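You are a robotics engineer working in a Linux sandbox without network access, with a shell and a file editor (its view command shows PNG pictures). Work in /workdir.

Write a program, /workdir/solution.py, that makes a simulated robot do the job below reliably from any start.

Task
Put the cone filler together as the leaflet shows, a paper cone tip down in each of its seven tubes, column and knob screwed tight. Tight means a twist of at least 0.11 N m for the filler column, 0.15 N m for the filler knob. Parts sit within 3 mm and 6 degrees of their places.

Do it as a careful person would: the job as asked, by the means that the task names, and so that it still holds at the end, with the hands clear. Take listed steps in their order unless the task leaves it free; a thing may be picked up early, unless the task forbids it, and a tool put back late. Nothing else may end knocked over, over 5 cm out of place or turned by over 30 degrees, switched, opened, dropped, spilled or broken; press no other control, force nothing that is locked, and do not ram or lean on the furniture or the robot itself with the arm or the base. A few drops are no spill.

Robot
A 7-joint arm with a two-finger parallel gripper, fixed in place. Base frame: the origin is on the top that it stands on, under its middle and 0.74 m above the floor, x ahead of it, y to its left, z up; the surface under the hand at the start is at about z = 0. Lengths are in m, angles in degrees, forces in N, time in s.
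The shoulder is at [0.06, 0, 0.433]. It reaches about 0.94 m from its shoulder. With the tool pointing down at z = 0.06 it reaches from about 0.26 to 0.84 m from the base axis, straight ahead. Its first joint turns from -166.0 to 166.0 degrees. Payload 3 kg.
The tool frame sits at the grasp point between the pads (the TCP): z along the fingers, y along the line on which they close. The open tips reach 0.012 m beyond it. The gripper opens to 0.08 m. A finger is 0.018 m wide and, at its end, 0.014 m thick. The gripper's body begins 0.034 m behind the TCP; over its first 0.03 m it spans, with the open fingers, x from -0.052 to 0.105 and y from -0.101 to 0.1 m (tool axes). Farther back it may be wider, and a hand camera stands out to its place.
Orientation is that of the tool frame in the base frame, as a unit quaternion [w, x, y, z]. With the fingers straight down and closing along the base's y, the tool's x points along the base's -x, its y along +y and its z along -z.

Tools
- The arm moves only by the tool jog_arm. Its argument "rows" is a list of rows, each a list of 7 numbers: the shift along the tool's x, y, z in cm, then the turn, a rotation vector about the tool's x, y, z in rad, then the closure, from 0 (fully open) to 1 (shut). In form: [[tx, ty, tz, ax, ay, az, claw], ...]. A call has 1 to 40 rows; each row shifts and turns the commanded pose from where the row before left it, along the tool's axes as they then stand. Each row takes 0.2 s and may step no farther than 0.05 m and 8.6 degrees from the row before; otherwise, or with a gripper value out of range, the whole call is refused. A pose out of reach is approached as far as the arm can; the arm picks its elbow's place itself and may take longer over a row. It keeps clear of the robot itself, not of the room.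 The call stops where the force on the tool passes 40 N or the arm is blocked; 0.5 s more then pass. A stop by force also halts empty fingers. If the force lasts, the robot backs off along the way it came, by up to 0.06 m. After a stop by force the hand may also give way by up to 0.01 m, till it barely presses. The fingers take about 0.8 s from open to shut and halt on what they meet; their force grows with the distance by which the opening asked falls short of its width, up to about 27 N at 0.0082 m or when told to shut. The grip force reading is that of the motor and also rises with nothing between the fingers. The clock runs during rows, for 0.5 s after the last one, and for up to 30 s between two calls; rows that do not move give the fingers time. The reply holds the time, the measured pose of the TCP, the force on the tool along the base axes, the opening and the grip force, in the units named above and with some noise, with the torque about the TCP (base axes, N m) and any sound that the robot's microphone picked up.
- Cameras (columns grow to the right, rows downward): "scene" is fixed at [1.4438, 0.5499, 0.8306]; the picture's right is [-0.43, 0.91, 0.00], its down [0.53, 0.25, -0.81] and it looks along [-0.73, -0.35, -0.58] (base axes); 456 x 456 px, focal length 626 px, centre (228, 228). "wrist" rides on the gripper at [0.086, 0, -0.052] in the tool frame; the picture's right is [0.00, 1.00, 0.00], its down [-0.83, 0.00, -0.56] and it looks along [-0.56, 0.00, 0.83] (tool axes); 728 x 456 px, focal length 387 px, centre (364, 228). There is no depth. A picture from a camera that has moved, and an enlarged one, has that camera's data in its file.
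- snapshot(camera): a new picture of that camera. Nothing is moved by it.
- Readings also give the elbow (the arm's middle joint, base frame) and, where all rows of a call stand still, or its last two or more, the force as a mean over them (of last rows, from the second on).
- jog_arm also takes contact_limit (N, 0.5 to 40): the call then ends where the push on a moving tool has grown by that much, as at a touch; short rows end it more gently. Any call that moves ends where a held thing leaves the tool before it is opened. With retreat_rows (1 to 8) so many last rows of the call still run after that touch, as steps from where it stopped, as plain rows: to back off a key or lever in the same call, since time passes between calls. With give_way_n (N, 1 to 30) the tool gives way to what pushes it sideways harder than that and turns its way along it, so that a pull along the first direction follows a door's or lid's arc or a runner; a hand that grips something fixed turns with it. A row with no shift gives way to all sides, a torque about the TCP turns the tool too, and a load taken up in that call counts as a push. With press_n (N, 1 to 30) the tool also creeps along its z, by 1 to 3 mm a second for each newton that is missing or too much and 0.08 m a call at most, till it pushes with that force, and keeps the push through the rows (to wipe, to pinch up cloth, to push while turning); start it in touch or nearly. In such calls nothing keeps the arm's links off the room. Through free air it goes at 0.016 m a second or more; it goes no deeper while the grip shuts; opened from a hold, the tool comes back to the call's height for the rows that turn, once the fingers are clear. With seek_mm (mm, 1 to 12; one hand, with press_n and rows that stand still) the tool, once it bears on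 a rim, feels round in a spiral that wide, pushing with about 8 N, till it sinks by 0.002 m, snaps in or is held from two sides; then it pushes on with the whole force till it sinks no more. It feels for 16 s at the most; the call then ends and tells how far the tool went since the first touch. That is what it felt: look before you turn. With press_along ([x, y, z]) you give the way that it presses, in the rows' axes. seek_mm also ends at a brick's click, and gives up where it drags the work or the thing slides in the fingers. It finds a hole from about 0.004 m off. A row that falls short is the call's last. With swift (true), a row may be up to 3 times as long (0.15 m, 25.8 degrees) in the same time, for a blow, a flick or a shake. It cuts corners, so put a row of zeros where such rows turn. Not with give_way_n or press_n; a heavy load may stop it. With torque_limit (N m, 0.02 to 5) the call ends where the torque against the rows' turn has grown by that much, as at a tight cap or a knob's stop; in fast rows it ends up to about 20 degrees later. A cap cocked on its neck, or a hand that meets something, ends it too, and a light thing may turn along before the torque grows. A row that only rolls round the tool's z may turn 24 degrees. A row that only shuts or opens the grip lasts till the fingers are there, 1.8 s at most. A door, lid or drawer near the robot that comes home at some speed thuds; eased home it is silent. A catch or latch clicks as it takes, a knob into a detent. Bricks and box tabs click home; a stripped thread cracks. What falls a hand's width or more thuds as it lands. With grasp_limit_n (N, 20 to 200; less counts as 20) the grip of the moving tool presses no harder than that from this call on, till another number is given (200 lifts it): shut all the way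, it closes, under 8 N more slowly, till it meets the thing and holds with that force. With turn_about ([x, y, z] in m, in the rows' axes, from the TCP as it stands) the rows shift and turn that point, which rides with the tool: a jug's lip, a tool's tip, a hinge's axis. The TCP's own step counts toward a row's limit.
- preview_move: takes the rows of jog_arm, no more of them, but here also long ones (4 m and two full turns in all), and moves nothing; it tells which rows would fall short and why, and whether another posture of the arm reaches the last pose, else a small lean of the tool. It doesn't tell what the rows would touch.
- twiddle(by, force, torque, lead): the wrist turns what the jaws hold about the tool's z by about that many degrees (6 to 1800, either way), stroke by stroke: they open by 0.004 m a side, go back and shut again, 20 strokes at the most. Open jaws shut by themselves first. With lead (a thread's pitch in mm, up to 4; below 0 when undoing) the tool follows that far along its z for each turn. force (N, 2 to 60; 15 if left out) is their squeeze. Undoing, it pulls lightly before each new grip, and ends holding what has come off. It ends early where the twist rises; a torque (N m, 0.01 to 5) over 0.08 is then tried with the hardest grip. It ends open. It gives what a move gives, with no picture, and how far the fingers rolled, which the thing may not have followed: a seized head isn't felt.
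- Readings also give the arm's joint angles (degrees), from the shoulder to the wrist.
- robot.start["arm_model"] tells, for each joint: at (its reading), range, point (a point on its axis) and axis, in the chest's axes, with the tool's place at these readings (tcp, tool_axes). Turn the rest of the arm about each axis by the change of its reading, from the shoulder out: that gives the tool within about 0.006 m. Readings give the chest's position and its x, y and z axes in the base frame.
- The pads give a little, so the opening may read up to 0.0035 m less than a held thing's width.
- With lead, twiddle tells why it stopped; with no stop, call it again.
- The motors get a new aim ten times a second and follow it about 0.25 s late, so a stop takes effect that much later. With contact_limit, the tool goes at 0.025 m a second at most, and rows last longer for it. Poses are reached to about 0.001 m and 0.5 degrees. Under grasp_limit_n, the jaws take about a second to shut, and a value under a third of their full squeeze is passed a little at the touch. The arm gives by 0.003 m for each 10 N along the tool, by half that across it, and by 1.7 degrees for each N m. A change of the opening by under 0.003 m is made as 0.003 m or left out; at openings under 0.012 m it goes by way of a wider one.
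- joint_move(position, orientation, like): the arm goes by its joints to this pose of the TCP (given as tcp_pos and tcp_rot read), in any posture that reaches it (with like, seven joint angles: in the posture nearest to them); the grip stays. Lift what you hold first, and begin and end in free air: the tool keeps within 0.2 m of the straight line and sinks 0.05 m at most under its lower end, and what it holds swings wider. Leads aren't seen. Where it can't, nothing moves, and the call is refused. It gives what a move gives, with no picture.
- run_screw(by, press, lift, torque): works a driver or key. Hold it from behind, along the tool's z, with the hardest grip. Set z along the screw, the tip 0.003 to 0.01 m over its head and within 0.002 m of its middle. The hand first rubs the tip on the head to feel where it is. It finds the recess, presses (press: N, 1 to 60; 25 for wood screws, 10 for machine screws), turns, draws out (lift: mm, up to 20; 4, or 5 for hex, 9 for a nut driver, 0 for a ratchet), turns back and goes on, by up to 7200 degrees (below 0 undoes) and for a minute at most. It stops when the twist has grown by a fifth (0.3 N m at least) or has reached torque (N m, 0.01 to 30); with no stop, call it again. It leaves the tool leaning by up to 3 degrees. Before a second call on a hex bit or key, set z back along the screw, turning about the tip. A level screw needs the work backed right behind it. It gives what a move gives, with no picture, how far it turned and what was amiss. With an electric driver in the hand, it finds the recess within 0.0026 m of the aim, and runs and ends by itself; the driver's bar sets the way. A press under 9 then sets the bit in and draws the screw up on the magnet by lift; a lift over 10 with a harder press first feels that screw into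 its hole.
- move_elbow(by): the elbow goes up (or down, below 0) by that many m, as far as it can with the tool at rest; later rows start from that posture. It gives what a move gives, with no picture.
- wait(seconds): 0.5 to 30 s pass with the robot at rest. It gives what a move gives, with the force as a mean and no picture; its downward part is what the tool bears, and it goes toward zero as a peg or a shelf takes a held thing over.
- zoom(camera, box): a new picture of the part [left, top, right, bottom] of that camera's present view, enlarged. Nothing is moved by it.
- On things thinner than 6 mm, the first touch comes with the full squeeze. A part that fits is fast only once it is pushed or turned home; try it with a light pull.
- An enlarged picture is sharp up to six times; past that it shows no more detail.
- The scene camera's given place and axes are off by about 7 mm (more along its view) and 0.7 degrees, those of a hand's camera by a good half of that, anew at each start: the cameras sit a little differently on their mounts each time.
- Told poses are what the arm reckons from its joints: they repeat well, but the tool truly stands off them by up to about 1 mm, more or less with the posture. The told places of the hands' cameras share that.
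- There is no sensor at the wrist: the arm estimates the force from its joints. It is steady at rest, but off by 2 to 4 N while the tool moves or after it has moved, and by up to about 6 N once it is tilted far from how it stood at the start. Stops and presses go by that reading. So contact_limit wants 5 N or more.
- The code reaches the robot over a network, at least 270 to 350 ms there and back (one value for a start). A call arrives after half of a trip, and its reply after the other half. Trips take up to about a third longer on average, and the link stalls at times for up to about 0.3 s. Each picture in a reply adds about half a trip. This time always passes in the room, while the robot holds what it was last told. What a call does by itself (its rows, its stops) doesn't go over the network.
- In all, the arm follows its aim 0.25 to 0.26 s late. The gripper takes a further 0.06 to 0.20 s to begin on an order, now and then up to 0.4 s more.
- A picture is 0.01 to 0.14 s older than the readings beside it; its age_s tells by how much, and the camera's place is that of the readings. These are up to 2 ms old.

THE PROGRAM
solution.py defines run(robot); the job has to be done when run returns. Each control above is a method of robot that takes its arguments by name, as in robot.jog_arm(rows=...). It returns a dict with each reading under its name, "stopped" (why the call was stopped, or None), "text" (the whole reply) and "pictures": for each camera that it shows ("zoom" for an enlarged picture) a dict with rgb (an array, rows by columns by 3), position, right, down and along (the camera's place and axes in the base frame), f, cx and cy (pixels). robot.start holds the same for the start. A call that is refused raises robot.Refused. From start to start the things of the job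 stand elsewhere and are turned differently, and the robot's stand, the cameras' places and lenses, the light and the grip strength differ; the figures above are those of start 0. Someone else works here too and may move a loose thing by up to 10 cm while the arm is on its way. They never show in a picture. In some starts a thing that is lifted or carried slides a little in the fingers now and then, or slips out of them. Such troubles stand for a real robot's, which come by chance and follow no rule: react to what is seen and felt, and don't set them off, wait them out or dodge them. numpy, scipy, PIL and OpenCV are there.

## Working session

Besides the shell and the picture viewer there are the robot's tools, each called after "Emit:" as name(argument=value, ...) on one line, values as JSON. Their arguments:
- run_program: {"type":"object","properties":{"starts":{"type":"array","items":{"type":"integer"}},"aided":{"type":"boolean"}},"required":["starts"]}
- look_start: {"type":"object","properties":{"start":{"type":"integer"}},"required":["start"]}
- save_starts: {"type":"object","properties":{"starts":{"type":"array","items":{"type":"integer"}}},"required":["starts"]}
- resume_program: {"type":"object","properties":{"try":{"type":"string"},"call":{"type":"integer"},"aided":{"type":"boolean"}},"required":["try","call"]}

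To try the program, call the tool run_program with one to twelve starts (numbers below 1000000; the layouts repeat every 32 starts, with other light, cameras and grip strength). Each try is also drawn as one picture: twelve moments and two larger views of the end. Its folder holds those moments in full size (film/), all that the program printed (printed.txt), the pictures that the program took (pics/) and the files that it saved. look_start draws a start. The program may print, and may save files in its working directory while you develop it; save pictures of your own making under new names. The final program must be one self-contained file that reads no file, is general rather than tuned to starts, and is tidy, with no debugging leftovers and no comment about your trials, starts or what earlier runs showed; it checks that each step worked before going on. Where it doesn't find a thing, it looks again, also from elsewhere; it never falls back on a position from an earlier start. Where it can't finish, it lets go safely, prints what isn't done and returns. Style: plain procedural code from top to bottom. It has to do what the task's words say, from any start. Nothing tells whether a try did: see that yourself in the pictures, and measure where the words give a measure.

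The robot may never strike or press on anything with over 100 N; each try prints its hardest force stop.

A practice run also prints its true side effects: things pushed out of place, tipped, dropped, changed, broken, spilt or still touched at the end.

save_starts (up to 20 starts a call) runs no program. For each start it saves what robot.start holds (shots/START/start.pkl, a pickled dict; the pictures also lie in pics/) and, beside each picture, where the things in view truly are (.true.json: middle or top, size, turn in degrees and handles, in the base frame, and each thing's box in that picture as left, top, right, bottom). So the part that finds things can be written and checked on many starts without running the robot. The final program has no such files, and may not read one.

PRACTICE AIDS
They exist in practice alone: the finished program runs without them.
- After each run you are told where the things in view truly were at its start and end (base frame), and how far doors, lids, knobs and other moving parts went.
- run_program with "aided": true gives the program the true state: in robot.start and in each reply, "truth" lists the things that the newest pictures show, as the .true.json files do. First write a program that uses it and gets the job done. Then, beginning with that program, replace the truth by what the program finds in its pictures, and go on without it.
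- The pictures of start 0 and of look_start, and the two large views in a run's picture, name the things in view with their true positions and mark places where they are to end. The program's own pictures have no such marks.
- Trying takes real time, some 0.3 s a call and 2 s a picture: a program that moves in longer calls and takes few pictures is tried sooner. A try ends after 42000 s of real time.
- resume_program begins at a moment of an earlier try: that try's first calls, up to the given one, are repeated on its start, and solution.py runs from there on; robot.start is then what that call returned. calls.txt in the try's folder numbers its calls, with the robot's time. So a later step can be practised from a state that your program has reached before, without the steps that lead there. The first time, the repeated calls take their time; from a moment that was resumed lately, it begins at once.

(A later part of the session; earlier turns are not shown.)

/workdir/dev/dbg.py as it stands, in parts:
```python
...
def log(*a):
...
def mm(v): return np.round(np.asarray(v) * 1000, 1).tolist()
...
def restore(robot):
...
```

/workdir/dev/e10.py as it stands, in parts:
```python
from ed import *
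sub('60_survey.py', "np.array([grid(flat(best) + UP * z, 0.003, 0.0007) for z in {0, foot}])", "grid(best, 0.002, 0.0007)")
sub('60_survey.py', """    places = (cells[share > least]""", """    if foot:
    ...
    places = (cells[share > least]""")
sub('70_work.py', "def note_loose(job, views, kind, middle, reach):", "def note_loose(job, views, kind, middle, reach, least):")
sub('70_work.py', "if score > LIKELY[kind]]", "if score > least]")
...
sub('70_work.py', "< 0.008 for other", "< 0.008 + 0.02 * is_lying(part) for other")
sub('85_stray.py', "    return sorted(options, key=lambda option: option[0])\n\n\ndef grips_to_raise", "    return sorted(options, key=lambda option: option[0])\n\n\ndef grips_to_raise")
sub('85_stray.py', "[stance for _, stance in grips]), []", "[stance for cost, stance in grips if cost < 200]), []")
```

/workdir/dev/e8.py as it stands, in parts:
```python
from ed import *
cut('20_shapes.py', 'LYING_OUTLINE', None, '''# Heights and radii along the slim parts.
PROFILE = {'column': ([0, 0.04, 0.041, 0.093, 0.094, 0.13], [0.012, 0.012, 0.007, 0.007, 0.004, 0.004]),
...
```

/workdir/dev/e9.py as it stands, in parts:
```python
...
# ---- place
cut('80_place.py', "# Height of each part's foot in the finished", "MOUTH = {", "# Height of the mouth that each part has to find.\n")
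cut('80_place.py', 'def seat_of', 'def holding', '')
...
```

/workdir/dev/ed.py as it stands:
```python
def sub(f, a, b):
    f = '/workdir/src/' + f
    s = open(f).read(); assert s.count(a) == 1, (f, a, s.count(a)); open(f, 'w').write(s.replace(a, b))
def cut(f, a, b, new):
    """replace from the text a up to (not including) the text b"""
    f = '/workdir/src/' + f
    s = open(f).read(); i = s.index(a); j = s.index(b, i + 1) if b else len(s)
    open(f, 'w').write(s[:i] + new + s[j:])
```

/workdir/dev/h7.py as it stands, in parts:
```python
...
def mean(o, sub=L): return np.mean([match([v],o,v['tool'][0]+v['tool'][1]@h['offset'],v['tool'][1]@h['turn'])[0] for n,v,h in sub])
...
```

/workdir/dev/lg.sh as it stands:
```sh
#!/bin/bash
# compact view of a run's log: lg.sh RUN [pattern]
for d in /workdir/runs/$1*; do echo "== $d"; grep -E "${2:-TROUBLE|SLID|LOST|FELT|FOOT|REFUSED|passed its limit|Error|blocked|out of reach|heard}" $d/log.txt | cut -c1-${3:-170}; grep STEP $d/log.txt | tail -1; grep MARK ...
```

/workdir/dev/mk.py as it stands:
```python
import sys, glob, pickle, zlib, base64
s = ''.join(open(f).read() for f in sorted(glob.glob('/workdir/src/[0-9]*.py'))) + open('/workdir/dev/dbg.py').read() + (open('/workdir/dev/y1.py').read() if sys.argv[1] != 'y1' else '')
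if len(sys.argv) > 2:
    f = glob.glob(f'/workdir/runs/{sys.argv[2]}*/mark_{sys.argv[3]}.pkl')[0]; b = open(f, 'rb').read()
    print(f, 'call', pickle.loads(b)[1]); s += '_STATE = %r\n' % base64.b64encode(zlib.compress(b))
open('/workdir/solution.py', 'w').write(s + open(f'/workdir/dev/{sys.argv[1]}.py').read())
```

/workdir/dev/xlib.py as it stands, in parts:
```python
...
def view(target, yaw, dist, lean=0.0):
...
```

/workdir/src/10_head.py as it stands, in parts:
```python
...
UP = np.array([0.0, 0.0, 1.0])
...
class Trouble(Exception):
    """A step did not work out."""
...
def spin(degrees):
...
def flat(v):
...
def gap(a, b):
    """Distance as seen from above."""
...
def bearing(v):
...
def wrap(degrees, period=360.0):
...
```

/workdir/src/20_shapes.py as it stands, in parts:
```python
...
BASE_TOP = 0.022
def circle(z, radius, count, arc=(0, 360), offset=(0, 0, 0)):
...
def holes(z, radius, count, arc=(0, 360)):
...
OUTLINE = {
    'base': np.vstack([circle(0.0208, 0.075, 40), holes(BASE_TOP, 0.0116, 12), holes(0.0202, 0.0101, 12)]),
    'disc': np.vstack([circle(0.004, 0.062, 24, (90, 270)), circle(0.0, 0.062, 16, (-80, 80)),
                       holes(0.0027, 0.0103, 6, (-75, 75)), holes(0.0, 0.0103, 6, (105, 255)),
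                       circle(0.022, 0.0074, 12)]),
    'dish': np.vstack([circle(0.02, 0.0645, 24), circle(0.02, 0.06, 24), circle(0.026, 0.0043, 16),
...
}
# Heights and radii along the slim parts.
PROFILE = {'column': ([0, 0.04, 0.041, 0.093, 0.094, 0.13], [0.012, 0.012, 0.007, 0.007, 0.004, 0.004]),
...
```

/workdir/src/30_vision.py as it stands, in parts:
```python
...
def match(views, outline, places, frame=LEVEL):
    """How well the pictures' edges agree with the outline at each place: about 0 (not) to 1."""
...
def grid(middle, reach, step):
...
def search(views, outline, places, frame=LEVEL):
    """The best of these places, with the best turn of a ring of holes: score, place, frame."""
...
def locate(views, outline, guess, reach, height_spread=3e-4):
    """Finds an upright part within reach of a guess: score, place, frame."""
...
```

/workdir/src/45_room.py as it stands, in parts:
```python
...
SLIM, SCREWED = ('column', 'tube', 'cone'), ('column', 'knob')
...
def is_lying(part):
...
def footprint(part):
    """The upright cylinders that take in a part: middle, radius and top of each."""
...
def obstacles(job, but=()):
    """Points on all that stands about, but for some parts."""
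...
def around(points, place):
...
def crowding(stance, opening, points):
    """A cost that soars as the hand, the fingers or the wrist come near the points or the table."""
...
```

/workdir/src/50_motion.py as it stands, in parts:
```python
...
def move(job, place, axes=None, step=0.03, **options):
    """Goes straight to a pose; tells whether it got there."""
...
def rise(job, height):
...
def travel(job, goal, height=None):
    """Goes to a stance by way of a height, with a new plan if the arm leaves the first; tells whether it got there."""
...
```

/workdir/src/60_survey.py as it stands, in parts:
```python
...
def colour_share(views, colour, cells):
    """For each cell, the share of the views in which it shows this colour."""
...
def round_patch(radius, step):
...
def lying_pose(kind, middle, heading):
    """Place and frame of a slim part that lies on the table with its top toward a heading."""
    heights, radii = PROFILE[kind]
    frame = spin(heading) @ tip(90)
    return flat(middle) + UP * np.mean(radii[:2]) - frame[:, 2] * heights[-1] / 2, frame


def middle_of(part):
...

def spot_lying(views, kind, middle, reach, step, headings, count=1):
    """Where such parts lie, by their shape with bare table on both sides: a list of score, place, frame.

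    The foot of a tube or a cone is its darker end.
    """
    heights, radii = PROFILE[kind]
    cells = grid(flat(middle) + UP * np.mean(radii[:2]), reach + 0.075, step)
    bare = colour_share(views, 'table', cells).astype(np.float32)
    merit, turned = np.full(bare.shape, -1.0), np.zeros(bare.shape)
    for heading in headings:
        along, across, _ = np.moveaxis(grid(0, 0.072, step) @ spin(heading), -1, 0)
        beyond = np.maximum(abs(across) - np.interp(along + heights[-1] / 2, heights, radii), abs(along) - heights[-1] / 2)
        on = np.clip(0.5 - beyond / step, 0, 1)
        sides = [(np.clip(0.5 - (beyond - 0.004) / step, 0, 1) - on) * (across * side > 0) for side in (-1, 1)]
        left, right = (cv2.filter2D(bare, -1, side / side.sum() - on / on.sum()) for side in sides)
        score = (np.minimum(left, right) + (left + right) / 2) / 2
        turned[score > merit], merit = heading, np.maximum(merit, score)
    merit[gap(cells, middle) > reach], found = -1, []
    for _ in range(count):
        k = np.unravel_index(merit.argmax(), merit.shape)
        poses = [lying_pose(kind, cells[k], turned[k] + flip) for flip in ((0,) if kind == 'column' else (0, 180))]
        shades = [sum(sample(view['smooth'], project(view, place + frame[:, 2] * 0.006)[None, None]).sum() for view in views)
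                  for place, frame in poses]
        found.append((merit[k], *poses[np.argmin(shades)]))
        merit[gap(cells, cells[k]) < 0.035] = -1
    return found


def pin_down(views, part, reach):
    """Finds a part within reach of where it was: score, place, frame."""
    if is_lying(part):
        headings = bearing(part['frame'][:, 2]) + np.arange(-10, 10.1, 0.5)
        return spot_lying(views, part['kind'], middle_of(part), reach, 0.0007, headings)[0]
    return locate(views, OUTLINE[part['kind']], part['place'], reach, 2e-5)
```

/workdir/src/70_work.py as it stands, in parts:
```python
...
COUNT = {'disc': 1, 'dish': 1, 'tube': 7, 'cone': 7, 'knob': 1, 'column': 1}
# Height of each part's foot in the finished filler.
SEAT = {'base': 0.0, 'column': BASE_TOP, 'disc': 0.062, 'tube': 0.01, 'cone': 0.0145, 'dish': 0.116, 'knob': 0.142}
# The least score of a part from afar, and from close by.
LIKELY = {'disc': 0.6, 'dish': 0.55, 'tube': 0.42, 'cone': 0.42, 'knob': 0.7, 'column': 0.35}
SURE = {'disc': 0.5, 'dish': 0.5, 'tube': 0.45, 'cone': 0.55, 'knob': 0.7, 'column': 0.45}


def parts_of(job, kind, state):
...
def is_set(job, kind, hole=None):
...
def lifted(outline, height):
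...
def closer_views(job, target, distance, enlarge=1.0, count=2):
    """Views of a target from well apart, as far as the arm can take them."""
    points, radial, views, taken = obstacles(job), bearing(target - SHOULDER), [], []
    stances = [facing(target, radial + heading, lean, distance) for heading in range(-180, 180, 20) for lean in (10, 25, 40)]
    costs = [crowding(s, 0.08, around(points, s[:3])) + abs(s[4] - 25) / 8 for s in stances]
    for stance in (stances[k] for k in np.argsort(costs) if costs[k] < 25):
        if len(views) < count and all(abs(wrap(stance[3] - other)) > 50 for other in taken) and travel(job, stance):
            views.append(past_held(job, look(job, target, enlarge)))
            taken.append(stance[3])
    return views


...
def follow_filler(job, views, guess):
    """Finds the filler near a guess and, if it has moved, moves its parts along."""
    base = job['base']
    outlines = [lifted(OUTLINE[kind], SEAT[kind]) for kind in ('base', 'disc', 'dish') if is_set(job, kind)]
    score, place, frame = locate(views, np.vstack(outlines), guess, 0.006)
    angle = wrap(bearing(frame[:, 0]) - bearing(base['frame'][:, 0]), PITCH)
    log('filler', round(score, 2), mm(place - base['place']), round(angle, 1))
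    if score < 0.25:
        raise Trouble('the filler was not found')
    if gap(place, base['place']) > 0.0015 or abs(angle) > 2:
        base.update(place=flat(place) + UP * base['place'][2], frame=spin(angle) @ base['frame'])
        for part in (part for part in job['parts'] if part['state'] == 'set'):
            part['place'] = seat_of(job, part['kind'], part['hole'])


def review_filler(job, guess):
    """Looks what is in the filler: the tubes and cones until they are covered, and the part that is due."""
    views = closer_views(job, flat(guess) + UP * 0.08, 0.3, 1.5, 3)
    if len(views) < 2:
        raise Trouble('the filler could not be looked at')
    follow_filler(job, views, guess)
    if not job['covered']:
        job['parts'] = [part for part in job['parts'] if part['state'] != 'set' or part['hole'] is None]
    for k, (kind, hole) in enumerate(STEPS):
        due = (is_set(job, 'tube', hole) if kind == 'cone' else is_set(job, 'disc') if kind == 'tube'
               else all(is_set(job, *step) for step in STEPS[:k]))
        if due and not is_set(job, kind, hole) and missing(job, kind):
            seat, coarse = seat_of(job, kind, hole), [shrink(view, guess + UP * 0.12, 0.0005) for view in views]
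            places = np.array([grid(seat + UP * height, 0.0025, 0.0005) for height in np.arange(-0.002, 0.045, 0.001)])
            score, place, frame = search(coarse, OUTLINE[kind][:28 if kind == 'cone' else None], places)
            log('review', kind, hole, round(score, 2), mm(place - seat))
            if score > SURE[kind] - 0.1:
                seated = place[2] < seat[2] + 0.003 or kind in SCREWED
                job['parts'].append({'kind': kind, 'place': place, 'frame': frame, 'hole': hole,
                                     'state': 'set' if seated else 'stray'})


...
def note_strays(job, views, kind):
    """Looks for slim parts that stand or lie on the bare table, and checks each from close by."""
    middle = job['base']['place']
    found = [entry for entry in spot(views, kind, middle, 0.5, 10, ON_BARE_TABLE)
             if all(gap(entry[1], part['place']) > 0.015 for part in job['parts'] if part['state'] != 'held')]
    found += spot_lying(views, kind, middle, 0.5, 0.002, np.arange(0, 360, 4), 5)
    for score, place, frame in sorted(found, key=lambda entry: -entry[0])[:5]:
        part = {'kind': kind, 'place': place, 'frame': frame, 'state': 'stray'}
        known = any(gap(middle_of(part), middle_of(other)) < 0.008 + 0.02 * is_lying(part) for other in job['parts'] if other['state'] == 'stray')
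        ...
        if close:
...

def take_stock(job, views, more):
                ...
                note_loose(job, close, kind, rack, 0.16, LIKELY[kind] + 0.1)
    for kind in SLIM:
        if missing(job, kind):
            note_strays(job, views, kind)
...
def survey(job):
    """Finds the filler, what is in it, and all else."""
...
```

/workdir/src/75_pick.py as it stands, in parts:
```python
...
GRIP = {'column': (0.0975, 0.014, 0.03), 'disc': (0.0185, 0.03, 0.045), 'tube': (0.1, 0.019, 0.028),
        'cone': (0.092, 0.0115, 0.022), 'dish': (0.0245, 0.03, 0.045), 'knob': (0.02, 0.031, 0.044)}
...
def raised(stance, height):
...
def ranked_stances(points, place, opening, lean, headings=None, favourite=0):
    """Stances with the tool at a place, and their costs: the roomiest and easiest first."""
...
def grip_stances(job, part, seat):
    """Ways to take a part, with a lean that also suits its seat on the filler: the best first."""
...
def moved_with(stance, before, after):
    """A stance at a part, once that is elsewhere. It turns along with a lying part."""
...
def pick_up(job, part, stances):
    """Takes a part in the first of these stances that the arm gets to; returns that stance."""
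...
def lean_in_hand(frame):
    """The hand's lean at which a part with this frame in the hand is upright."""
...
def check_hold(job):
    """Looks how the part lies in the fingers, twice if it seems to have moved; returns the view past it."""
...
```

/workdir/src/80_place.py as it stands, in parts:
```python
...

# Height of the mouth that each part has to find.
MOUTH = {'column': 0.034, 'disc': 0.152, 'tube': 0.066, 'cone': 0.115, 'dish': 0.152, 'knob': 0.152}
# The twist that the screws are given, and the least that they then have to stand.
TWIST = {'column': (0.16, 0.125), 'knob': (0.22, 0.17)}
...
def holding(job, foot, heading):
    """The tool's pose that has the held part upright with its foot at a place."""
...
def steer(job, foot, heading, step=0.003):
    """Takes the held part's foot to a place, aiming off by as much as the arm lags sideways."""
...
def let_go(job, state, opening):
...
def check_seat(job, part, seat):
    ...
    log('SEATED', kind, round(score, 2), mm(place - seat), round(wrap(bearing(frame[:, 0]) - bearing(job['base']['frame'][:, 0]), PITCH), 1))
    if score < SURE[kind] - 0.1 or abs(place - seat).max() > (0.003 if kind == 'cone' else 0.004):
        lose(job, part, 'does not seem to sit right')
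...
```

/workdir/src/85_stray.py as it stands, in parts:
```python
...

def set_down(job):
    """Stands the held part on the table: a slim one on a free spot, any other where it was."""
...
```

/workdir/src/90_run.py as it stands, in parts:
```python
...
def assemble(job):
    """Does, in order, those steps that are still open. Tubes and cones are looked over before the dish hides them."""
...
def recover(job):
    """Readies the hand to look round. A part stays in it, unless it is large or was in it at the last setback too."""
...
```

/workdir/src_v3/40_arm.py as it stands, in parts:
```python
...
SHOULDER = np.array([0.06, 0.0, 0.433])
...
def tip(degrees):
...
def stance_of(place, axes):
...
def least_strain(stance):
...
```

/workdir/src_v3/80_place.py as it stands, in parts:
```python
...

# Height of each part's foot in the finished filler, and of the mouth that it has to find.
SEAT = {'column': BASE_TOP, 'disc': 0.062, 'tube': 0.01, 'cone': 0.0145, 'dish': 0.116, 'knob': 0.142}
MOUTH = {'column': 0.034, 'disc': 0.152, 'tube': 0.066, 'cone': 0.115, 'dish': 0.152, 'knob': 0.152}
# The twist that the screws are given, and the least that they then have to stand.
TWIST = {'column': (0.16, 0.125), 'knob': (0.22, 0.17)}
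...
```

View /workdir/tmp/m.png

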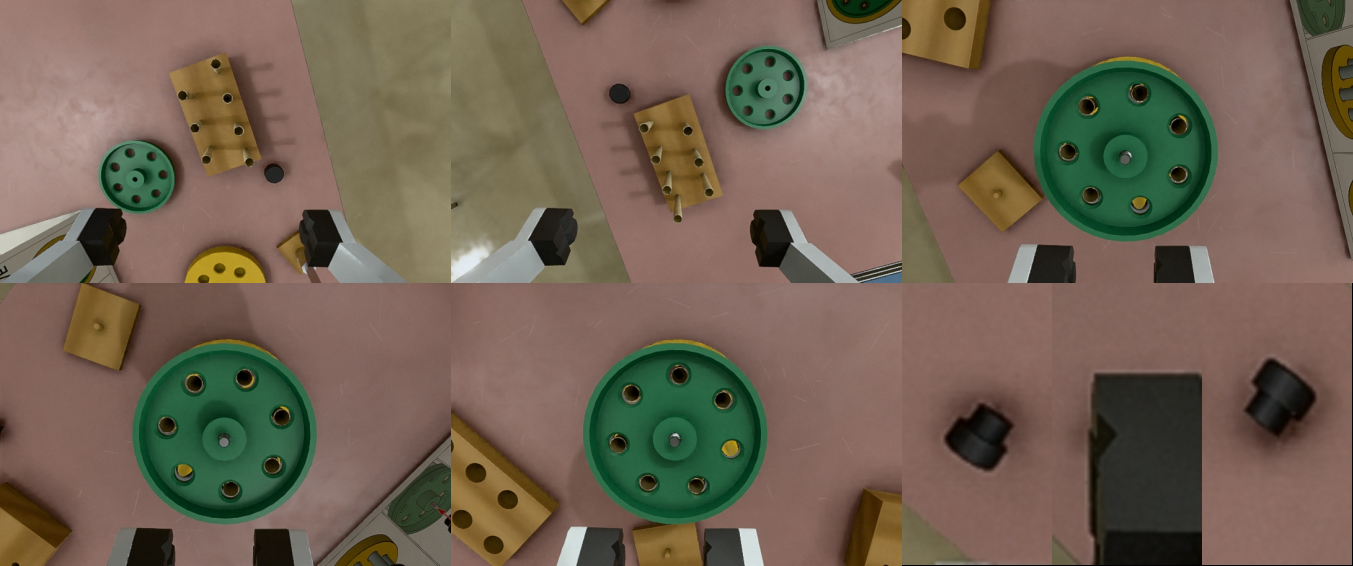

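```bash
cd /workdir; cat > dev/st.py <<'E'
import sys,glob,re,collections,numpy as np
D=collections.defaultdict(list)
for r in sys.argv[1:]:
  for f in glob.glob(f'/workdir/runs/{r}*/log.txt'):
    for l in open(f):
        m=re.match(r'(SEATED|sight|mouth|filler seen|review|stray) ?(\w+)?(?: None| \d)? (?:[\d.]+ )?([\d.]+) ?(\[.*?\])?',l) if not l.startswith('held') else re.match(r'(held) (\w+) \d score ([\d.]+) moved (\[.*?\])',l)
        if m: D[m[1],m[2] if m[1]!='filler seen' else ''].append((float(m[3]), eval(m[4]) if m[4] else [0,0,0]))
for k in sorted(D):
    s=np.array([x[0] for x in D[k]]); o=np.array([x[1] for x in D[k]])
    print('%-18s n%3d low'%(' '.join(k),len(s)),np.sort(s)[:4],'med %.2f'%np.median(s),'xy',np.sort(np.hypot(o[:,0],o[:,1]))[-3:].round(1),'z',np.percentile(o[:,2],[0,100]))
E
python3 dev/st.py 038; dev/lg.sh 038 "SLID|FELT|NOT IN|OFF|FOOT|REFUSED" 120 | grep -v "^STEP\|^MARK"
```

```text
SEATED column      n  6 low [0.63 0.63 0.66 0.68] med 0.67 xy [0.3 0.6 0.8] z [-0.2  0.9]
SEATED cone        n 40 low [0.84 0.84 0.84 0.87] med 0.95 xy [1.7 1.8 2.1] z [-0.5  0. ]
SEATED disc        n  6 low [0.83 0.84 0.86 0.87] med 0.86 xy [0.5 0.5 0.8] z [-0.4  1.2]
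SEATED dish        n  6 low [0.7  0.71 0.71 0.75] med 0.73 xy [0.6 0.7 0.7] z [-0.7  0.2]
SEATED knob        n  5 low [0.77 0.78 0.79 0.84] med 0.79 xy [0.4 0.5 1.2] z [0.6 1.8]
SEATED tube        n 43 low [0.64 0.64 0.65 0.66] med 0.72 xy [1.6 1.7 1.8] z [-0.4  2.1]
filler seen        n 12 low [0. 0. 0. 0.] med 0.44 xy [0. 0. 0.] z [0. 0.]
held column        n 12 low [0.55 0.55 0.57 0.59] med 0.63 xy [0.4 0.5 1. ] z [0.  0.7]
held cone          n 40 low [0.37 0.44 0.48 0.48] med 0.63 xy [1.3 1.4 1.8] z [-0.7  2.7]
held disc          n  6 low [0.69 0.73 0.73 0.74] med 0.73 xy [0.5 1.1 1.6] z [-1.1  0.4]
held dish          n  6 low [0.67 0.69 0.74 0.75] med 0.74 xy [0.4 0.5 0.6] z [-0.1  0.5]
held knob          n  5 low [0.5  0.72 0.74 0.77] med 0.74 xy [0.1 0.2 1.4] z [-1.7 -0.3]
held tube          n 86 low [0.46 0.48 0.48 0.51] med 0.64 xy [1.  1.1 1.2] z [-0.7  1.8]
mouth base         n 12 low [0.94 0.94 0.94 0.95] med 0.96 xy [0.3 0.3 0.3] z [-0.4  0.8]
mouth disc         n 86 low [0.39 0.45 0.46 0.47] med 0.69 xy [1.1 1.1 1.2] z [-0.4  1.9]
mouth dish         n  5 low [0.58 0.63 0.7  0.71] med 0.70 xy [0.5 0.8 1.3] z [-0.5 -0.1]
mouth tube         n 40 low [0.61 0.67 0.67 0.67] med 0.77 xy [1.6 1.7 1.7] z [0.  1.6]
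review cone        n 56 low [0.55 0.58 0.66 0.67] med 0.93 xy [2.9 2.9 2.9] z [-2.  3.]
review dish        n  1 low [0.4] med 0.40 xy [0.5] z [-1. -1.]
review knob        n  9 low [0.27 0.28 0.28 0.29] med 0.29 xy [3.5 3.5 3.5] z [-2. -2.]
review tube        n 63 low [0.05 0.07 0.2  0.21] med 0.80 xy [2.9 3.2 3.5] z [-2. 39.]
sight column       n 12 low [0.62 0.63 0.65 0.66] med 0.67 xy [1.3 2.  2.2] z [0. 0.]
sight cone         n 82 low [0.72 0.74 0.76 0.76] med 0.87 xy [1.6 1.6 2.1] z [0. 0.]
sight disc         n 12 low [0.82 0.84 0.86 0.87] med 0.90 xy [1.5 1.6 2.1] z [0. 0.]
sight dish         n 12 low [0.79 0.83 0.83 0.84] med 0.85 xy [1.9 1.9 2.3] z [-0.1  0. ]
sight knob         n 13 low [0.14 0.82 0.85 0.89] med 0.91 xy [ 2.4  3.3 13.8] z [0. 0.]
sight tube         n 88 low [0.6  0.62 0.63 0.64] med 0.76 xy [1.6 1.7 1.9] z [0. 0.]
stray cone         n  2 low [0.12 0.21] med 0.16 xy [422.8 881. ] z [54.5 54.5]
== /workdir/runs/038_start2
  true filler base [-1.7, 0.0, 128.2] tilt 0 OFF
  true filler base [-0.0, -0.2, 95.4] tilt 0 OFF
FOOT [0.3, -0.1, 26.8]
  true filling dish [1.4, -0.9, 58.4] tilt 0 OFF
  true filling dish [1.3, -0.9, 98.6] tilt 0 OFF
FOOT [0.4, 0.8, 151.7]
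== /workdir/runs/038_start3
  true filler base [0.7, 0.6, 128.2] tilt 0 OFF
  true filler base [0.6, 0.2, 95.2] tilt 0 OFF
FOOT [0.5, -0.3, 26.7]
held cone 1 score 0.50 moved [0.6, 1.0, 2.7] turned [-0.6  0.2 -0. ] offset [0.3, 1.0, 94.8] SLID
  true guide disc [0.6, -0.9, 114.7] tilt 0 OFF
  true guide disc [0.6, 1.1, 114.7] tilt 0 OFF
  true guide disc [1.3, 1.3, 154.3] tilt 0 OFF
FOOT [1.3, -0.8, 151.9]
== /workdir/runs/038_start5
  true filler base [-0.1, -0.8, 127.1] tilt 0 OFF
  true filler base [-1.1, -0.1, 95.2] tilt 0 OFF
FOOT [-0.2, 0.6, 26.7]
  true guide disc [-53.8, -0.0, 101.2] tilt 0 OFF
  true guide disc [1.2, 0.2, 114.8] tilt 0 OFF
FOOT [-0.1, 0.6, 151.0]
== /workdir/runs/038_start6
  true filler base [0.3, 1.1, 128.2] tilt 0 OFF
  true filler base [-0.4, 1.2, 94.5] tilt 0 OFF
FOOT [0.8, 0.4, 27.0]
FELT [0.3, -0.9, -6.5]
FELT [2.6, 0.6, -6.5]
  true paper cone [3.0, 0.5, -0.3] tilt 1 OFF
  true guide disc [1.3, 0.4, 115.1] tilt 0 OFF
== /workdir/runs/038_start7
  true filler base [0.4, -0.2, 127.3] tilt 0 OFF
  true filler base [0.3, 0.2, 95.1] tilt 0 OFF
FOOT [0.0, 0.5, 26.4]
  true guide disc [-54.8, -1.3, 100.6] tilt 0 OFF
  true filling dish [0.2, -0.4, 58.6] tilt 0 OFF
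FOOT [0.5, 0.7, 151.6]
== /workdir/runs/038_start8
  true filler base [-0.8, 0.8, 127.7] tilt 0 OFF
  true filler base [-2.1, 0.6, 94.9] tilt 0 OFF
FOOT [0.3, 0.2, 26.8]
  true guide disc [-40.3, 0.9, 107.5] tilt 0 OFF
  true guide disc [-1.5, 0.4, 114.4] tilt 0 OFF
FOOT [1.7, 0.4, 150.2]
```

```bash
cd /workdir/dev; cat > e11.py <<'E'
from ed import *
cut('20_shapes.py', "# Heights and radii along the slim", None, '''# Heights and radii along those parts that can lie on their side.
PROFILE = {'column': ([0, 0.04, 0.041, 0.093, 0.094, 0.13], [0.012, 0.012, 0.007, 0.007, 0.004, 0.004]),
           'tube': ([0, 0.105], [0.0094, 0.0094]), 'cone': ([0, 0.109], [0.0029, 0.0056]),
           'knob': ([0, 0.011, 0.012, 0.025], [0.011, 0.011, 0.0157, 0.0157])}
''')
s=open('/workdir/src/60_survey.py').read().replace('np.mean(radii[:2])','max(radii)').replace("((0,) if kind == 'column' else (0, 180))","((0,) if kind in SCREWED else (0, 180))").replace('a slim part that lies','a part that lies'); open('/workdir/src/60_survey.py','w').write(s)
sub('60_survey.py', "headings = bearing(part['frame'][:, 2]) + np.arange(-10, 10.1, 0.5)", "headings = bearing(part['frame'][:, 2]) + np.linspace(-1, 1, 41) * (10 if part['kind'] in SLIM else 40)")
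sub('70_work.py', """# The least score of a part from afar, and from close by.
""", """# The least score of a part from afar, from close by, and in the filler.
""")
sub('70_work.py', """'knob': 0.7, 'column': 0.45}
""", """'knob': 0.7, 'column': 0.45}
IN_PLACE = {'disc': 0.6, 'dish': 0.55, 'tube': 0.5, 'cone': 0.77, 'knob': 0.6, 'column': 0.42}
""")
sub('70_work.py', "for lean in (10, 25, 40)]", "for lean in (10, 20, 35)]")
sub('70_work.py', "abs(s[4] - 25) / 8", "s[4] / 6")
cut('70_work.py', "    outlines = [lifted(OUTLINE[kind]", "    angle = wrap(", """    outlines = [OUTLINE['base']] + [lifted(OUTLINE['disc'], SEAT['disc'])] * is_set(job, 'disc')
    if is_set(job, 'dish'):
        outlines = [OUTLINE['base'][:40], lifted(OUTLINE['dish'], SEAT['dish'])]
    elif len(parts_of(job, 'tube', 'set')) > 3:
        outlines = [outline[:40] for outline in outlines] + [holes(MOUTH['cone'], 0.0097, 12)]
    score, place, frame = locate(views, np.vstack(outlines), guess, 0.006)
""")
sub('70_work.py', "> 0.0015 or abs(angle) > 2:", "> 0.002 or abs(angle) > 4:")
cut('70_work.py', "            places = np.array([grid(seat + UP * height", "                job['parts'].append({'kind': kind, 'place': place, 'frame': frame, 'hole'", """            places = np.array([grid(seat + UP * height, 0.003, 0.0005) for height in np.arange(-0.012, 0.045, 0.001)])
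            score, place, frame = search(coarse, OUTLINE[kind][:28 if kind == 'cone' else None], places)
            log('review', kind, hole, round(score, 2), mm(place - seat))
            if score > IN_PLACE[kind] and place[2] > seat[2] - 0.005:
                seated = place[2] < seat[2] + 0.005 or kind in SCREWED
""")
sub('70_work.py', '''"""Looks for slim parts that stand or lie on the bare table, and checks each from close by."""''', '''"""Looks for small parts that stand or lie on the bare table, and checks each from close by."""''')
sub('70_work.py', """    for kind in SLIM:
        if missing""", """    for kind in PROFILE:
        if missing""")
sub('70_work.py', """# Height of each part's foot in the finished filler.
SEAT = {'base': 0.0, 'column': BASE_TOP, 'disc': 0.062, 'tube': 0.01, 'cone': 0.0145, 'dish': 0.116, 'knob': 0.142}
""", """# Height of each part's foot in the finished filler, and of the mouth that it has to find.
SEAT = {'base': 0.0, 'column': BASE_TOP, 'disc': 0.062, 'tube': 0.01, 'cone': 0.0145, 'dish': 0.116, 'knob': 0.142}
MOUTH = {'column': 0.034, 'disc': 0.152, 'tube': 0.066, 'cone': 0.115, 'dish': 0.152, 'knob': 0.152}
""")
cut('80_place.py', "# Height of the mouth that", "# The twist that", "")
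sub('80_place.py', "score < SURE[kind] - 0.1 or", "score < IN_PLACE[kind] or")
cut('85_stray.py', 'def set_down', None, '''def cheapest(options, limit=200):
    """The stances of a list of costs and stances, the best first, without those that would hit something."""
    log('cheapest', [(round(float(c), 1), s.round(2).tolist()) for c, s in sorted(options, key=lambda option: option[0])[:2]])
    return [stance for cost, stance in sorted(options, key=lambda option: option[0]) if cost < limit]


def set_down(job):
    """Stands the held part on the table: a slim one on a free spot, any other where it was."""
    part, points = job['held'], obstacles(job)
    kind, height = part['kind'], holding(job, np.zeros(3), 0)[0][2]
    options = [option for spot in (job['spots'] if kind in SLIM else [flat(part['place'])])
               for option in ranked_stances(points, spot + UP * height, GRIP[kind][2], lean_in_hand(part['turn']))[:2]]
    for stance in cheapest(options)[:6]:
        if travel(job, stance_of(*holding(job, flat(stance[:3]) + UP * 0.06, stance[3]))):
            check_hold(job)
            for height, step in ((0.008, 0.01), (0.0005, 0.002)):
                steer(job, flat(stance[:3]) + UP * height, stance[3], step)
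            let_go(job, 'stray', GRIP[kind][2])
            stand_up(part)
            rise(job, 0.05)
            return
    raise Trouble(f'no place was found to set the {kind} down')


def stand_up(part):
    """Notes that a part which was let go has settled upright on the table."""
    part.update(place=flat(middle_of(part)), frame=spin(bearing(part['frame'][:, 0])))


def lay_down(job, options):
    """Lets the held part go in the best of these stances."""
    kind = job['held']['kind']
    for stance in cheapest(options)[:6]:
        if travel(job, raised(stance, 0.04)):
            move(job, stance[:3] + UP * 0.0005, step=0.004, contact_limit=8)
            let_go(job, 'stray', GRIP[kind][2] + 0.01)
            rise(job, 0.04)
            return
    raise Trouble(f'no place was found to lay the {kind}')


def grips_across(points, part, alongs, postures):
    """Costs and stances that take a lying part this far from its foot, with the fingers just clear of the table."""
    options, points = [], around(points, part['place'])
    for along, (flip, lean) in itertools.product(alongs, postures):
        height = 0.0015 + 0.012 * np.cos(np.radians(lean)) + 0.009 * abs(np.sin(np.radians(lean)))
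        stance = np.array([*(part['place'] + part['frame'][:, 2] * along)[:2], height, bearing(part['frame'][:, 2]) + flip, lean])
        options.append((crowding(stance, GRIP[part['kind']][2], points) + min(least_strain(raised(stance, 0.07)), 50), stance))
    return options


def grips_to_raise(points, part):
    """Grips near the top of a lying part, leaning so far that the hand can then bring it upright."""
    postures = [(0, 30), (0, 35), (0, 40)] if part['kind'] in SLIM else [(0, KNOB_LEANS[1]), (180, KNOB_LEANS[0])]
    return grips_across(points, part, [TOP_GRIP[part['kind']]], postures)


def lay_elsewhere(job, part):
    """Takes a lying part wherever there is room for it, and lays it where and how it is easier to raise."""
    kind, points, options = part['kind'], obstacles(job, [part]), []
    alongs = [0.055, 0.07, 0.085] if kind in SLIM else [TOP_GRIP[kind]]
    stance = pick_up(job, part, cheapest(grips_across(points, part, alongs, itertools.product((0, 180), (0, 15, 30, -15)))))
    for spot, heading in itertools.product(job['spots'], range(0, 360, 30)):
        place, frame = lying_pose(kind, spot, heading)
        laid, near = {**part, 'place': place, 'frame': frame}, around(points, spot)
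        end = moved_with(stance, part, laid)
        room = min(gap(near, middle).min(initial=1.0) - radius for middle, radius, _ in footprint(laid))
        cost = min(cost for cost, _ in grips_to_raise(near, laid)) + crowding(end, 0.04, near) + 50 * np.exp(-room / 0.01)
        options.append((cost, end))
    lay_down(job, options)


def raise_part(job, part):
    """Takes up a lying part. A cone stays in the hand; a tube or the column is stood up, the knob tipped onto its foot."""
    if not cheapest(grips_to_raise(obstacles(job, [part]), part), 30):
        lay_elsewhere(job, part)
    points = obstacles(job, [part])
    stance = pick_up(job, part, cheapest(grips_to_raise(points, part)))
    if part['kind'] == 'knob':
        lean = sum(KNOB_LEANS) - stance[4]
        lay_down(job, [option for spot in job['spots'] for option in ranked_stances(points, spot + UP * 0.023, 0.054, lean)[:2]])
        stand_up(part)
    elif part['kind'] != 'cone':
        set_down(job)


def fetch(job, kind, seat):
    """Gets a part into the hand, strays first."""
    free = parts_of(job, kind, 'stray') or parts_of(job, kind, 'loose')
    if not free:
        raise Trouble(f'no {kind} was found')
    part = min(free, key=lambda part: abs(gap(part['place'], SHOULDER) - 0.5))
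    if is_lying(part):
        raise_part(job, part)
    if not job['held']:
        pick_up(job, part, grip_stances(job, part, seat))
''')
sub('85_stray.py', "def cheapest", """# How far from its foot a lying part is taken to raise it, and the most that the hand can lean at the knob.
TOP_GRIP = {'column': 0.083, 'tube': 0.094, 'cone': 0.094, 'knob': 0.0185}
KNOB_LEANS = (-22, 42)


def cheapest""")
E
python3 e11.py; grep -E "^MARK" ../runs/038_start6/log.txt | tail -12 | head -4
cat > x19.py <<'E'
@guarded
def run(robot):
    job = restore(robot); job['setbacks'] = 1
    recover(job); survey(job); assemble(job)
E
cd ..; ls runs/038_start6/mark_trouble*; python3 dev/mk.py x19 038_start6 trouble523
```

```text
MARK stock573 573 cpu 101
MARK trouble573 573 cpu 101
MARK stock589 589 cpu 104
MARK trouble589 589 cpu 104
runs/038_start6/mark_trouble412.pkl
runs/038_start6/mark_trouble469.pkl
runs/038_start6/mark_trouble523.pkl
runs/038_start6/mark_trouble539.pkl
runs/038_start6/mark_trouble556.pkl
runs/038_start6/mark_trouble573.pkl
runs/038_start6/mark_trouble589.pkl
runs/038_start6/mark_trouble606.pkl
runs/038_start6/mark_trouble623.pkl
runs/038_start6/mark_trouble656.pkl
runs/038_start6/mark_trouble673.pkl
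/workdir/runs/038_start6/mark_trouble523.pkl call 523
```

Emit:
resume_program(try="038_start6", call=523)

```text
start 6: the program ran to its end; ended at 1106 s after 25 calls; force stops 0; side effects: none; picture: runs/039_start6/film.png
truly, at the start (base frame, m): filler base middle [0.428, -0.12, 0.017], turned -94.0 degrees; cone tube middle [0.157, -0.231, 0.059], turned -32.0 degrees; paper cone middle [0.67, -0.23, 0.061], turned 2.0 degrees; cone tube middle [0.193, -0.253, 0.059], turned -32.0 degrees; paper cone middle [0.712, -0.229, 0.061], turned 2.0 degrees; cone tube middle [0.228, -0.275, 0.059], turned -32.0 degrees; paper cone middle [0.754, -0.228, 0.061], turned 2.0 degrees; cone tube middle [0.264, -0.297, 0.059], turned -32.0 degrees; paper cone middle [0.796, -0.226, 0.061], turned 2.0 degrees; cone tube middle [0.201, -0.199, 0.059], turned -32.0 degrees; paper cone middle [0.69, -0.179, 0.061], turned 2.0 degrees; cone tube middle [0.237, -0.221, 0.059], turned -32.0 degrees; paper cone middle [0.732, -0.178, 0.061], turned 2.0 degrees; cone tube middle [0.273, -0.243, 0.059], turned -32.0 degrees; paper cone middle [0.774, -0.177, 0.061], turned 2.0 degrees; filling dish middle [0.675, -0.041, 0.013], turned 63.0 degrees
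truly, at the end (base frame, m): filler base middle [0.428, -0.12, 0.017], turned -94.0 degrees; guide disc middle [0.428, -0.12, 0.073], turned 111.0 degrees; cone tube middle [0.452, -0.157, 0.063], turned 39.0 degrees; cone tube middle [0.389, -0.136, 0.063], turned -76.0 degrees; paper cone middle [0.392, -0.098, 0.069], turned -25.0 degrees; cone tube middle [0.39, -0.099, 0.063], turned -150.0 degrees; paper cone middle [0.754, -0.228, 0.061], turned 2.0 degrees; paper cone middle [0.452, -0.156, 0.069], turned -5.0 degrees; cone tube middle [0.471, -0.124, 0.063], turned 90.0 degrees; paper cone middle [0.42, -0.078, 0.069], turned -23.0 degrees; cone tube middle [0.416, -0.162, 0.063], turned -64.0 degrees; paper cone middle [0.388, -0.138, 0.069], turned 41.0 degrees; cone tube middle [0.421, -0.078, 0.063], turned 112.0 degrees; paper cone middle [0.415, -0.161, 0.069], turned -19.0 degrees; filling dish middle [0.428, -0.12, 0.129], turned 60.0 degrees; filler column middle [0.428, -0.12, 0.087], turned 128.0 degrees
EXC fetch
    raise_part(job, part)
    ~~~~~~~~~~^^^^^^^^^^^
  File "solution.py", line 1434, in raise_part
    stance = pick_up(job, part, cheapest(grips_to_raise(points, part)))
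  File "solution.py", line 1066, in pick_up
    view = sight(job, part, 0.015)
  File "solution.py", line 1046, in sight
    raise Trouble(f'the {kind} is not where it was')
<run_path>.Trouble: the knob is not where it was
```

```bash
cd /workdir; cat > dev/sh.sh <<'E'
#!/bin/bash
grep -vE "^  #|^way|^  look|^lowered|^settled|^ends|^grips|^  true|^mouth|^  TEXT twiddle|TEXT jog_arm joints allow a turn about the tool's z of: \[[-0-9., ]*\]$" /workdir/runs/$1*/log.txt | cut -c1-${2:-170}
E
chmod +x dev/sh.sh; dev/sh.sh 039
```

```text
filler 0.72 [0.3, -0.0, -0.4] 0.3
review knob None 0.27 [1.0, 0.0, 14.0]
knob [0.59, 0.37, 0.34, 0.33, 0.32, 0.28, 0.27] [[606.8, -292.4, 0.0]]
stray knob 0.74 0.72 [609.4, -295.0, 15.7] -78
MARK stock544 544 cpu 7
STEP knob None
cheapest [(2.4, [0.61, -0.3, 0.02, 102.0, -22.0]), (3.7, [0.61, -0.3, 0.02, -78.0, 42.0])]
cheapest [(2.4, [0.61, -0.3, 0.02, 102.0, -22.0]), (3.7, [0.61, -0.3, 0.02, -78.0, 42.0])]
sight knob 0.59 [2.6, 14.3, 0.0] [609.4, -268.5, 15.7]
TROUBLE the knob is not where it was
MARK trouble548 548 cpu 8
Traceback (most recent call last):
  File "solution.py", line 1615, in g
    try: f(robot)
         ~^^^^^^^
  File "solution.py", line 1623, in run
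    recover(job); survey(job); assemble(job)
                               ~~~~~~~~^^^^^
  File "solution.py", line 1495, in assemble
    fit_part(job, kind, hole)
    ~~~~~~~~^^^^^^^^^^^^^^^^^
  File "solution.py", line 1597, in fit_part
    try: _fit(job, kind, hole)
         ~~~~^^^^^^^^^^^^^^^^^
  File "solution.py", line 1465, in fit_part
    fetch(job, kind, seat)
    ~~~~~^^^^^^^^^^^^^^^^^
  File "solution.py", line 1450, in fetch
    raise_part(job, part)
    ~~~~~~~~~~^^^^^^^^^^^
  File "solution.py", line 1434, in raise_part
    stance = pick_up(job, part, cheapest(grips_to_raise(points, part)))
  File "solution.py", line 1066, in pick_up
    view = sight(job, part, 0.015)
  File "solution.py", line 1046, in sight
    raise Trouble(f'the {kind} is not where it was')
<run_path>.Trouble: the knob is not where it was
```

```bash
cd /workdir/dev; cat > e12.py <<'E'
from ed import *
sub('60_survey.py', "def spot_lying(", '''def hidden_patch(kind, heading, ray, step):
    """What a lying part hides of the level plane through its axis, seen along a ray, on a grid about its middle."""
    heights, radii = PROFILE[kind]
    size = round(0.08 / step)
    rings = [circle(z - heights[-1] / 2, r, 24)[:, :3] @ (spin(heading) @ tip(90)).T for z, r in zip(heights, radii)]
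    patch = np.zeros((8 * size + 4, 8 * size + 4), np.uint8)
    for points in map(np.vstack, zip(rings, rings[1:])):
        pixels = (points - np.outer(points[:, 2] / ray[2], ray))[:, 1::-1] / step * 4 + 4 * size + 2
        cv2.fillConvexPoly(patch, cv2.convexHull(pixels.astype(np.int32)), 255)
    return cv2.resize(patch, None, fx=0.25, fy=0.25, interpolation=cv2.INTER_AREA) / 255


def spot_lying(''')
cut('60_survey.py', "    heights, radii = PROFILE[kind]\n    cells = grid(flat(middle) + UP", "        left, right =", '''    cells = grid(flat(middle) + UP * max(PROFILE[kind][1]), reach + 0.08, step)
    bare = colour_share(views, 'table', cells).astype(np.float32)
    merit, turned = np.full(bare.shape, -1.0), np.zeros(bare.shape)
    for heading in headings:
        on = np.mean([hidden_patch(kind, heading, view['eye'] - middle, step) for view in views], 0)
        beside = cv2.dilate(on, (round_patch(0.004, step) > 0).astype(np.uint8)) - on
        sides = [beside * (grid(0, 0.08, step) @ spin(heading)[:, 1] * side > 0) for side in (-1, 1)]
''')
E
python3 e12.py; python3 s1.py 2>&1 | grep -v column | cut -c1-150; cd ..; python3 dev/mk.py x19 038_start6 trouble523
```

```text
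036 tube [(0.65, [511.2, 429.7], -52), (0.64, [369.2, 469.7], 136), (0.49, [355.2, 309.7], 60), (0.4, [331.2, 281.7], -144)] 2
036 cone [(0.62, [165.2, 353.7], -8), (0.53, [347.2, 289.7], -148), (0.44, [129.2, 357.7], -8), (0.39, [379.2, 309.7], 32)] 2
035 tube [(0.27, [333.2, 543.7], 124), (0.25, [525.2, 721.7], -28), (0.25, [-68.8, 275.7], -148), (0.24, [-16.8, 223.7], 16)] 2
035 cone [(0.22, [529.2, 717.7], -28), (0.22, [241.2, 517.7], 36), (0.22, [429.2, 417.7], 168), (0.21, [317.2, 21.7], 152)] 2
034_start0 tube [(0.37, [858.9, 228.4], 12), (0.3, [728.9, 26.4], 36), (0.3, [894.9, 236.4], 12), (0.25, [684.9, 188.4], -84)] 2
034_start0 cone [(0.26, [706.9, 38.4], 88), (0.26, [752.9, 44.4], 112), (0.26, [720.9, 94.4], 164), (0.26, [768.9, 78.4], -20)] 2
034_start2 tube [(0.3, [478.5, -324.9], 36), (0.3, [456.5, -528.9], 116), (0.27, [576.5, -448.9], 36), (0.24, [518.5, -440.9], 128)] 2
034_start2 cone [(0.27, [476.5, -538.9], 92), (0.27, [446.5, -516.9], 16), (0.26, [450.5, -562.9], 172), (0.24, [506.5, -558.9], -88)] 2
034_start3 tube [(0.48, [202.5, -149.4], 28), (0.37, [146.5, -159.4], -176), (0.33, [236.5, -131.4], 28), (0.3, [270.5, -113.4], -152)] 2
034_start3 cone [(0.32, [826.5, -159.4], -32), (0.31, [870.5, -187.4], -32), (0.27, [246.5, 64.6], 20), (0.27, [214.5, 84.6], 96)] 2
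/workdir/runs/038_start6/mark_trouble523.pkl call 523
```

Emit:
resume_program(try="038_start6", call=523)

```text
start 6: the program ran to its end; ended at 1356 s after 80 calls; force stops 0; side effects: none; picture: runs/040_start6/film.png
truly, at the start (base frame, m): filler base middle [0.428, -0.12, 0.017], turned -94.0 degrees; cone tube middle [0.157, -0.231, 0.059], turned -32.0 degrees; paper cone middle [0.67, -0.23, 0.061], turned 2.0 degrees; cone tube middle [0.193, -0.253, 0.059], turned -32.0 degrees; paper cone middle [0.712, -0.229, 0.061], turned 2.0 degrees; cone tube middle [0.228, -0.275, 0.059], turned -32.0 degrees; paper cone middle [0.754, -0.228, 0.061], turned 2.0 degrees; cone tube middle [0.264, -0.297, 0.059], turned -32.0 degrees; paper cone middle [0.796, -0.226, 0.061], turned 2.0 degrees; cone tube middle [0.201, -0.199, 0.059], turned -32.0 degrees; paper cone middle [0.69, -0.179, 0.061], turned 2.0 degrees; cone tube middle [0.237, -0.221, 0.059], turned -32.0 degrees; paper cone middle [0.732, -0.178, 0.061], turned 2.0 degrees; cone tube middle [0.273, -0.243, 0.059], turned -32.0 degrees; paper cone middle [0.774, -0.177, 0.061], turned 2.0 degrees; filling dish middle [0.675, -0.041, 0.013], turned 63.0 degrees
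truly, at the end (base frame, m): filler base middle [0.428, -0.12, 0.017], turned -94.0 degrees; guide disc middle [0.428, -0.12, 0.073], turned 110.0 degrees; cone tube middle [0.452, -0.156, 0.063], turned 40.0 degrees; paper cone middle [0.458, -0.089, 0.069], turned -34.0 degrees; cone tube middle [0.388, -0.135, 0.063], turned -76.0 degrees; paper cone middle [0.392, -0.098, 0.069], turned -20.0 degrees; cone tube middle [0.391, -0.098, 0.063], turned -149.0 degrees; paper cone middle [0.754, -0.228, 0.061], turned 2.0 degrees; paper cone middle [0.451, -0.157, 0.069], turned -8.0 degrees; cone tube middle [0.471, -0.124, 0.063], turned 91.0 degrees; paper cone middle [0.421, -0.078, 0.069], turned -22.0 degrees; cone tube middle [0.415, -0.161, 0.063], turned -64.0 degrees; paper cone middle [0.388, -0.135, 0.069], turned 41.0 degrees; paper cone middle [0.414, -0.161, 0.069], turned -22.0 degrees; filling dish middle [0.428, -0.12, 0.129], turned 55.0 degrees; filler knob middle [0.428, -0.12, 0.155], turned 149.0 degrees
```

```bash
cd /workdir; dev/sh.sh 040 | grep -v "^  File\|^    "
```

```text
filler 0.72 [0.1, -0.2, -0.4] 0.4
review knob None 0.27 [0.5, 0.5, 14.0]
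knob [0.6, 0.38, 0.34, 0.33, 0.32, 0.27, 0.27] [[605.4, -293.1, 0.0]]
stray knob 0.72 0.78 [610.1, -295.7, 15.7] -78
MARK stock544 544 cpu 9
STEP knob None
cheapest [(2.4, [0.61, -0.3, 0.02, 102.0, -22.0]), (3.7, [0.61, -0.3, 0.02, -78.0, 42.0])]
cheapest [(2.4, [0.61, -0.3, 0.02, 102.0, -22.0]), (3.7, [0.61, -0.3, 0.02, -78.0, 42.0])]
sight knob 0.89 [1.7, 3.7, 0.0] [609.3, -279.7, 15.7]
sight knob 0.59 [-5.7, 1.4, 0.0] [603.6, -278.4, 15.7]
cheapest [(1.1, [0.58, -0.05, 0.02, -5.55, 42.0]), (1.1, [0.62, -0.06, 0.02, -6.17, 42.0])]
sight knob 0.91 [-0.8, -9.7, 0.0] [579.7, -60.2, 0.0]
sight knob 0.89 [-0.1, -0.0, 0.0] [579.5, -60.2, 0.0]
held knob 1 score 0.86 moved [0.3, 0.0, -0.9] turned [-0.  -0.1  0. ] offset [0.8, 0.0, 19.6] 
  TEXT jog_arm mean force: [-1.93, 1.87, 6.54] | joints allow a turn about the tool's z of: [260.0, -160.0] | the tool went since the first touch: [-0.0007, 0.001, 0.0004
FOOT [-0.2, 1.0, 150.8]
SEATED knob 0.77 [-0.5, -0.5, 2.3] 4.4
MARK knob 603 cpu 14
```

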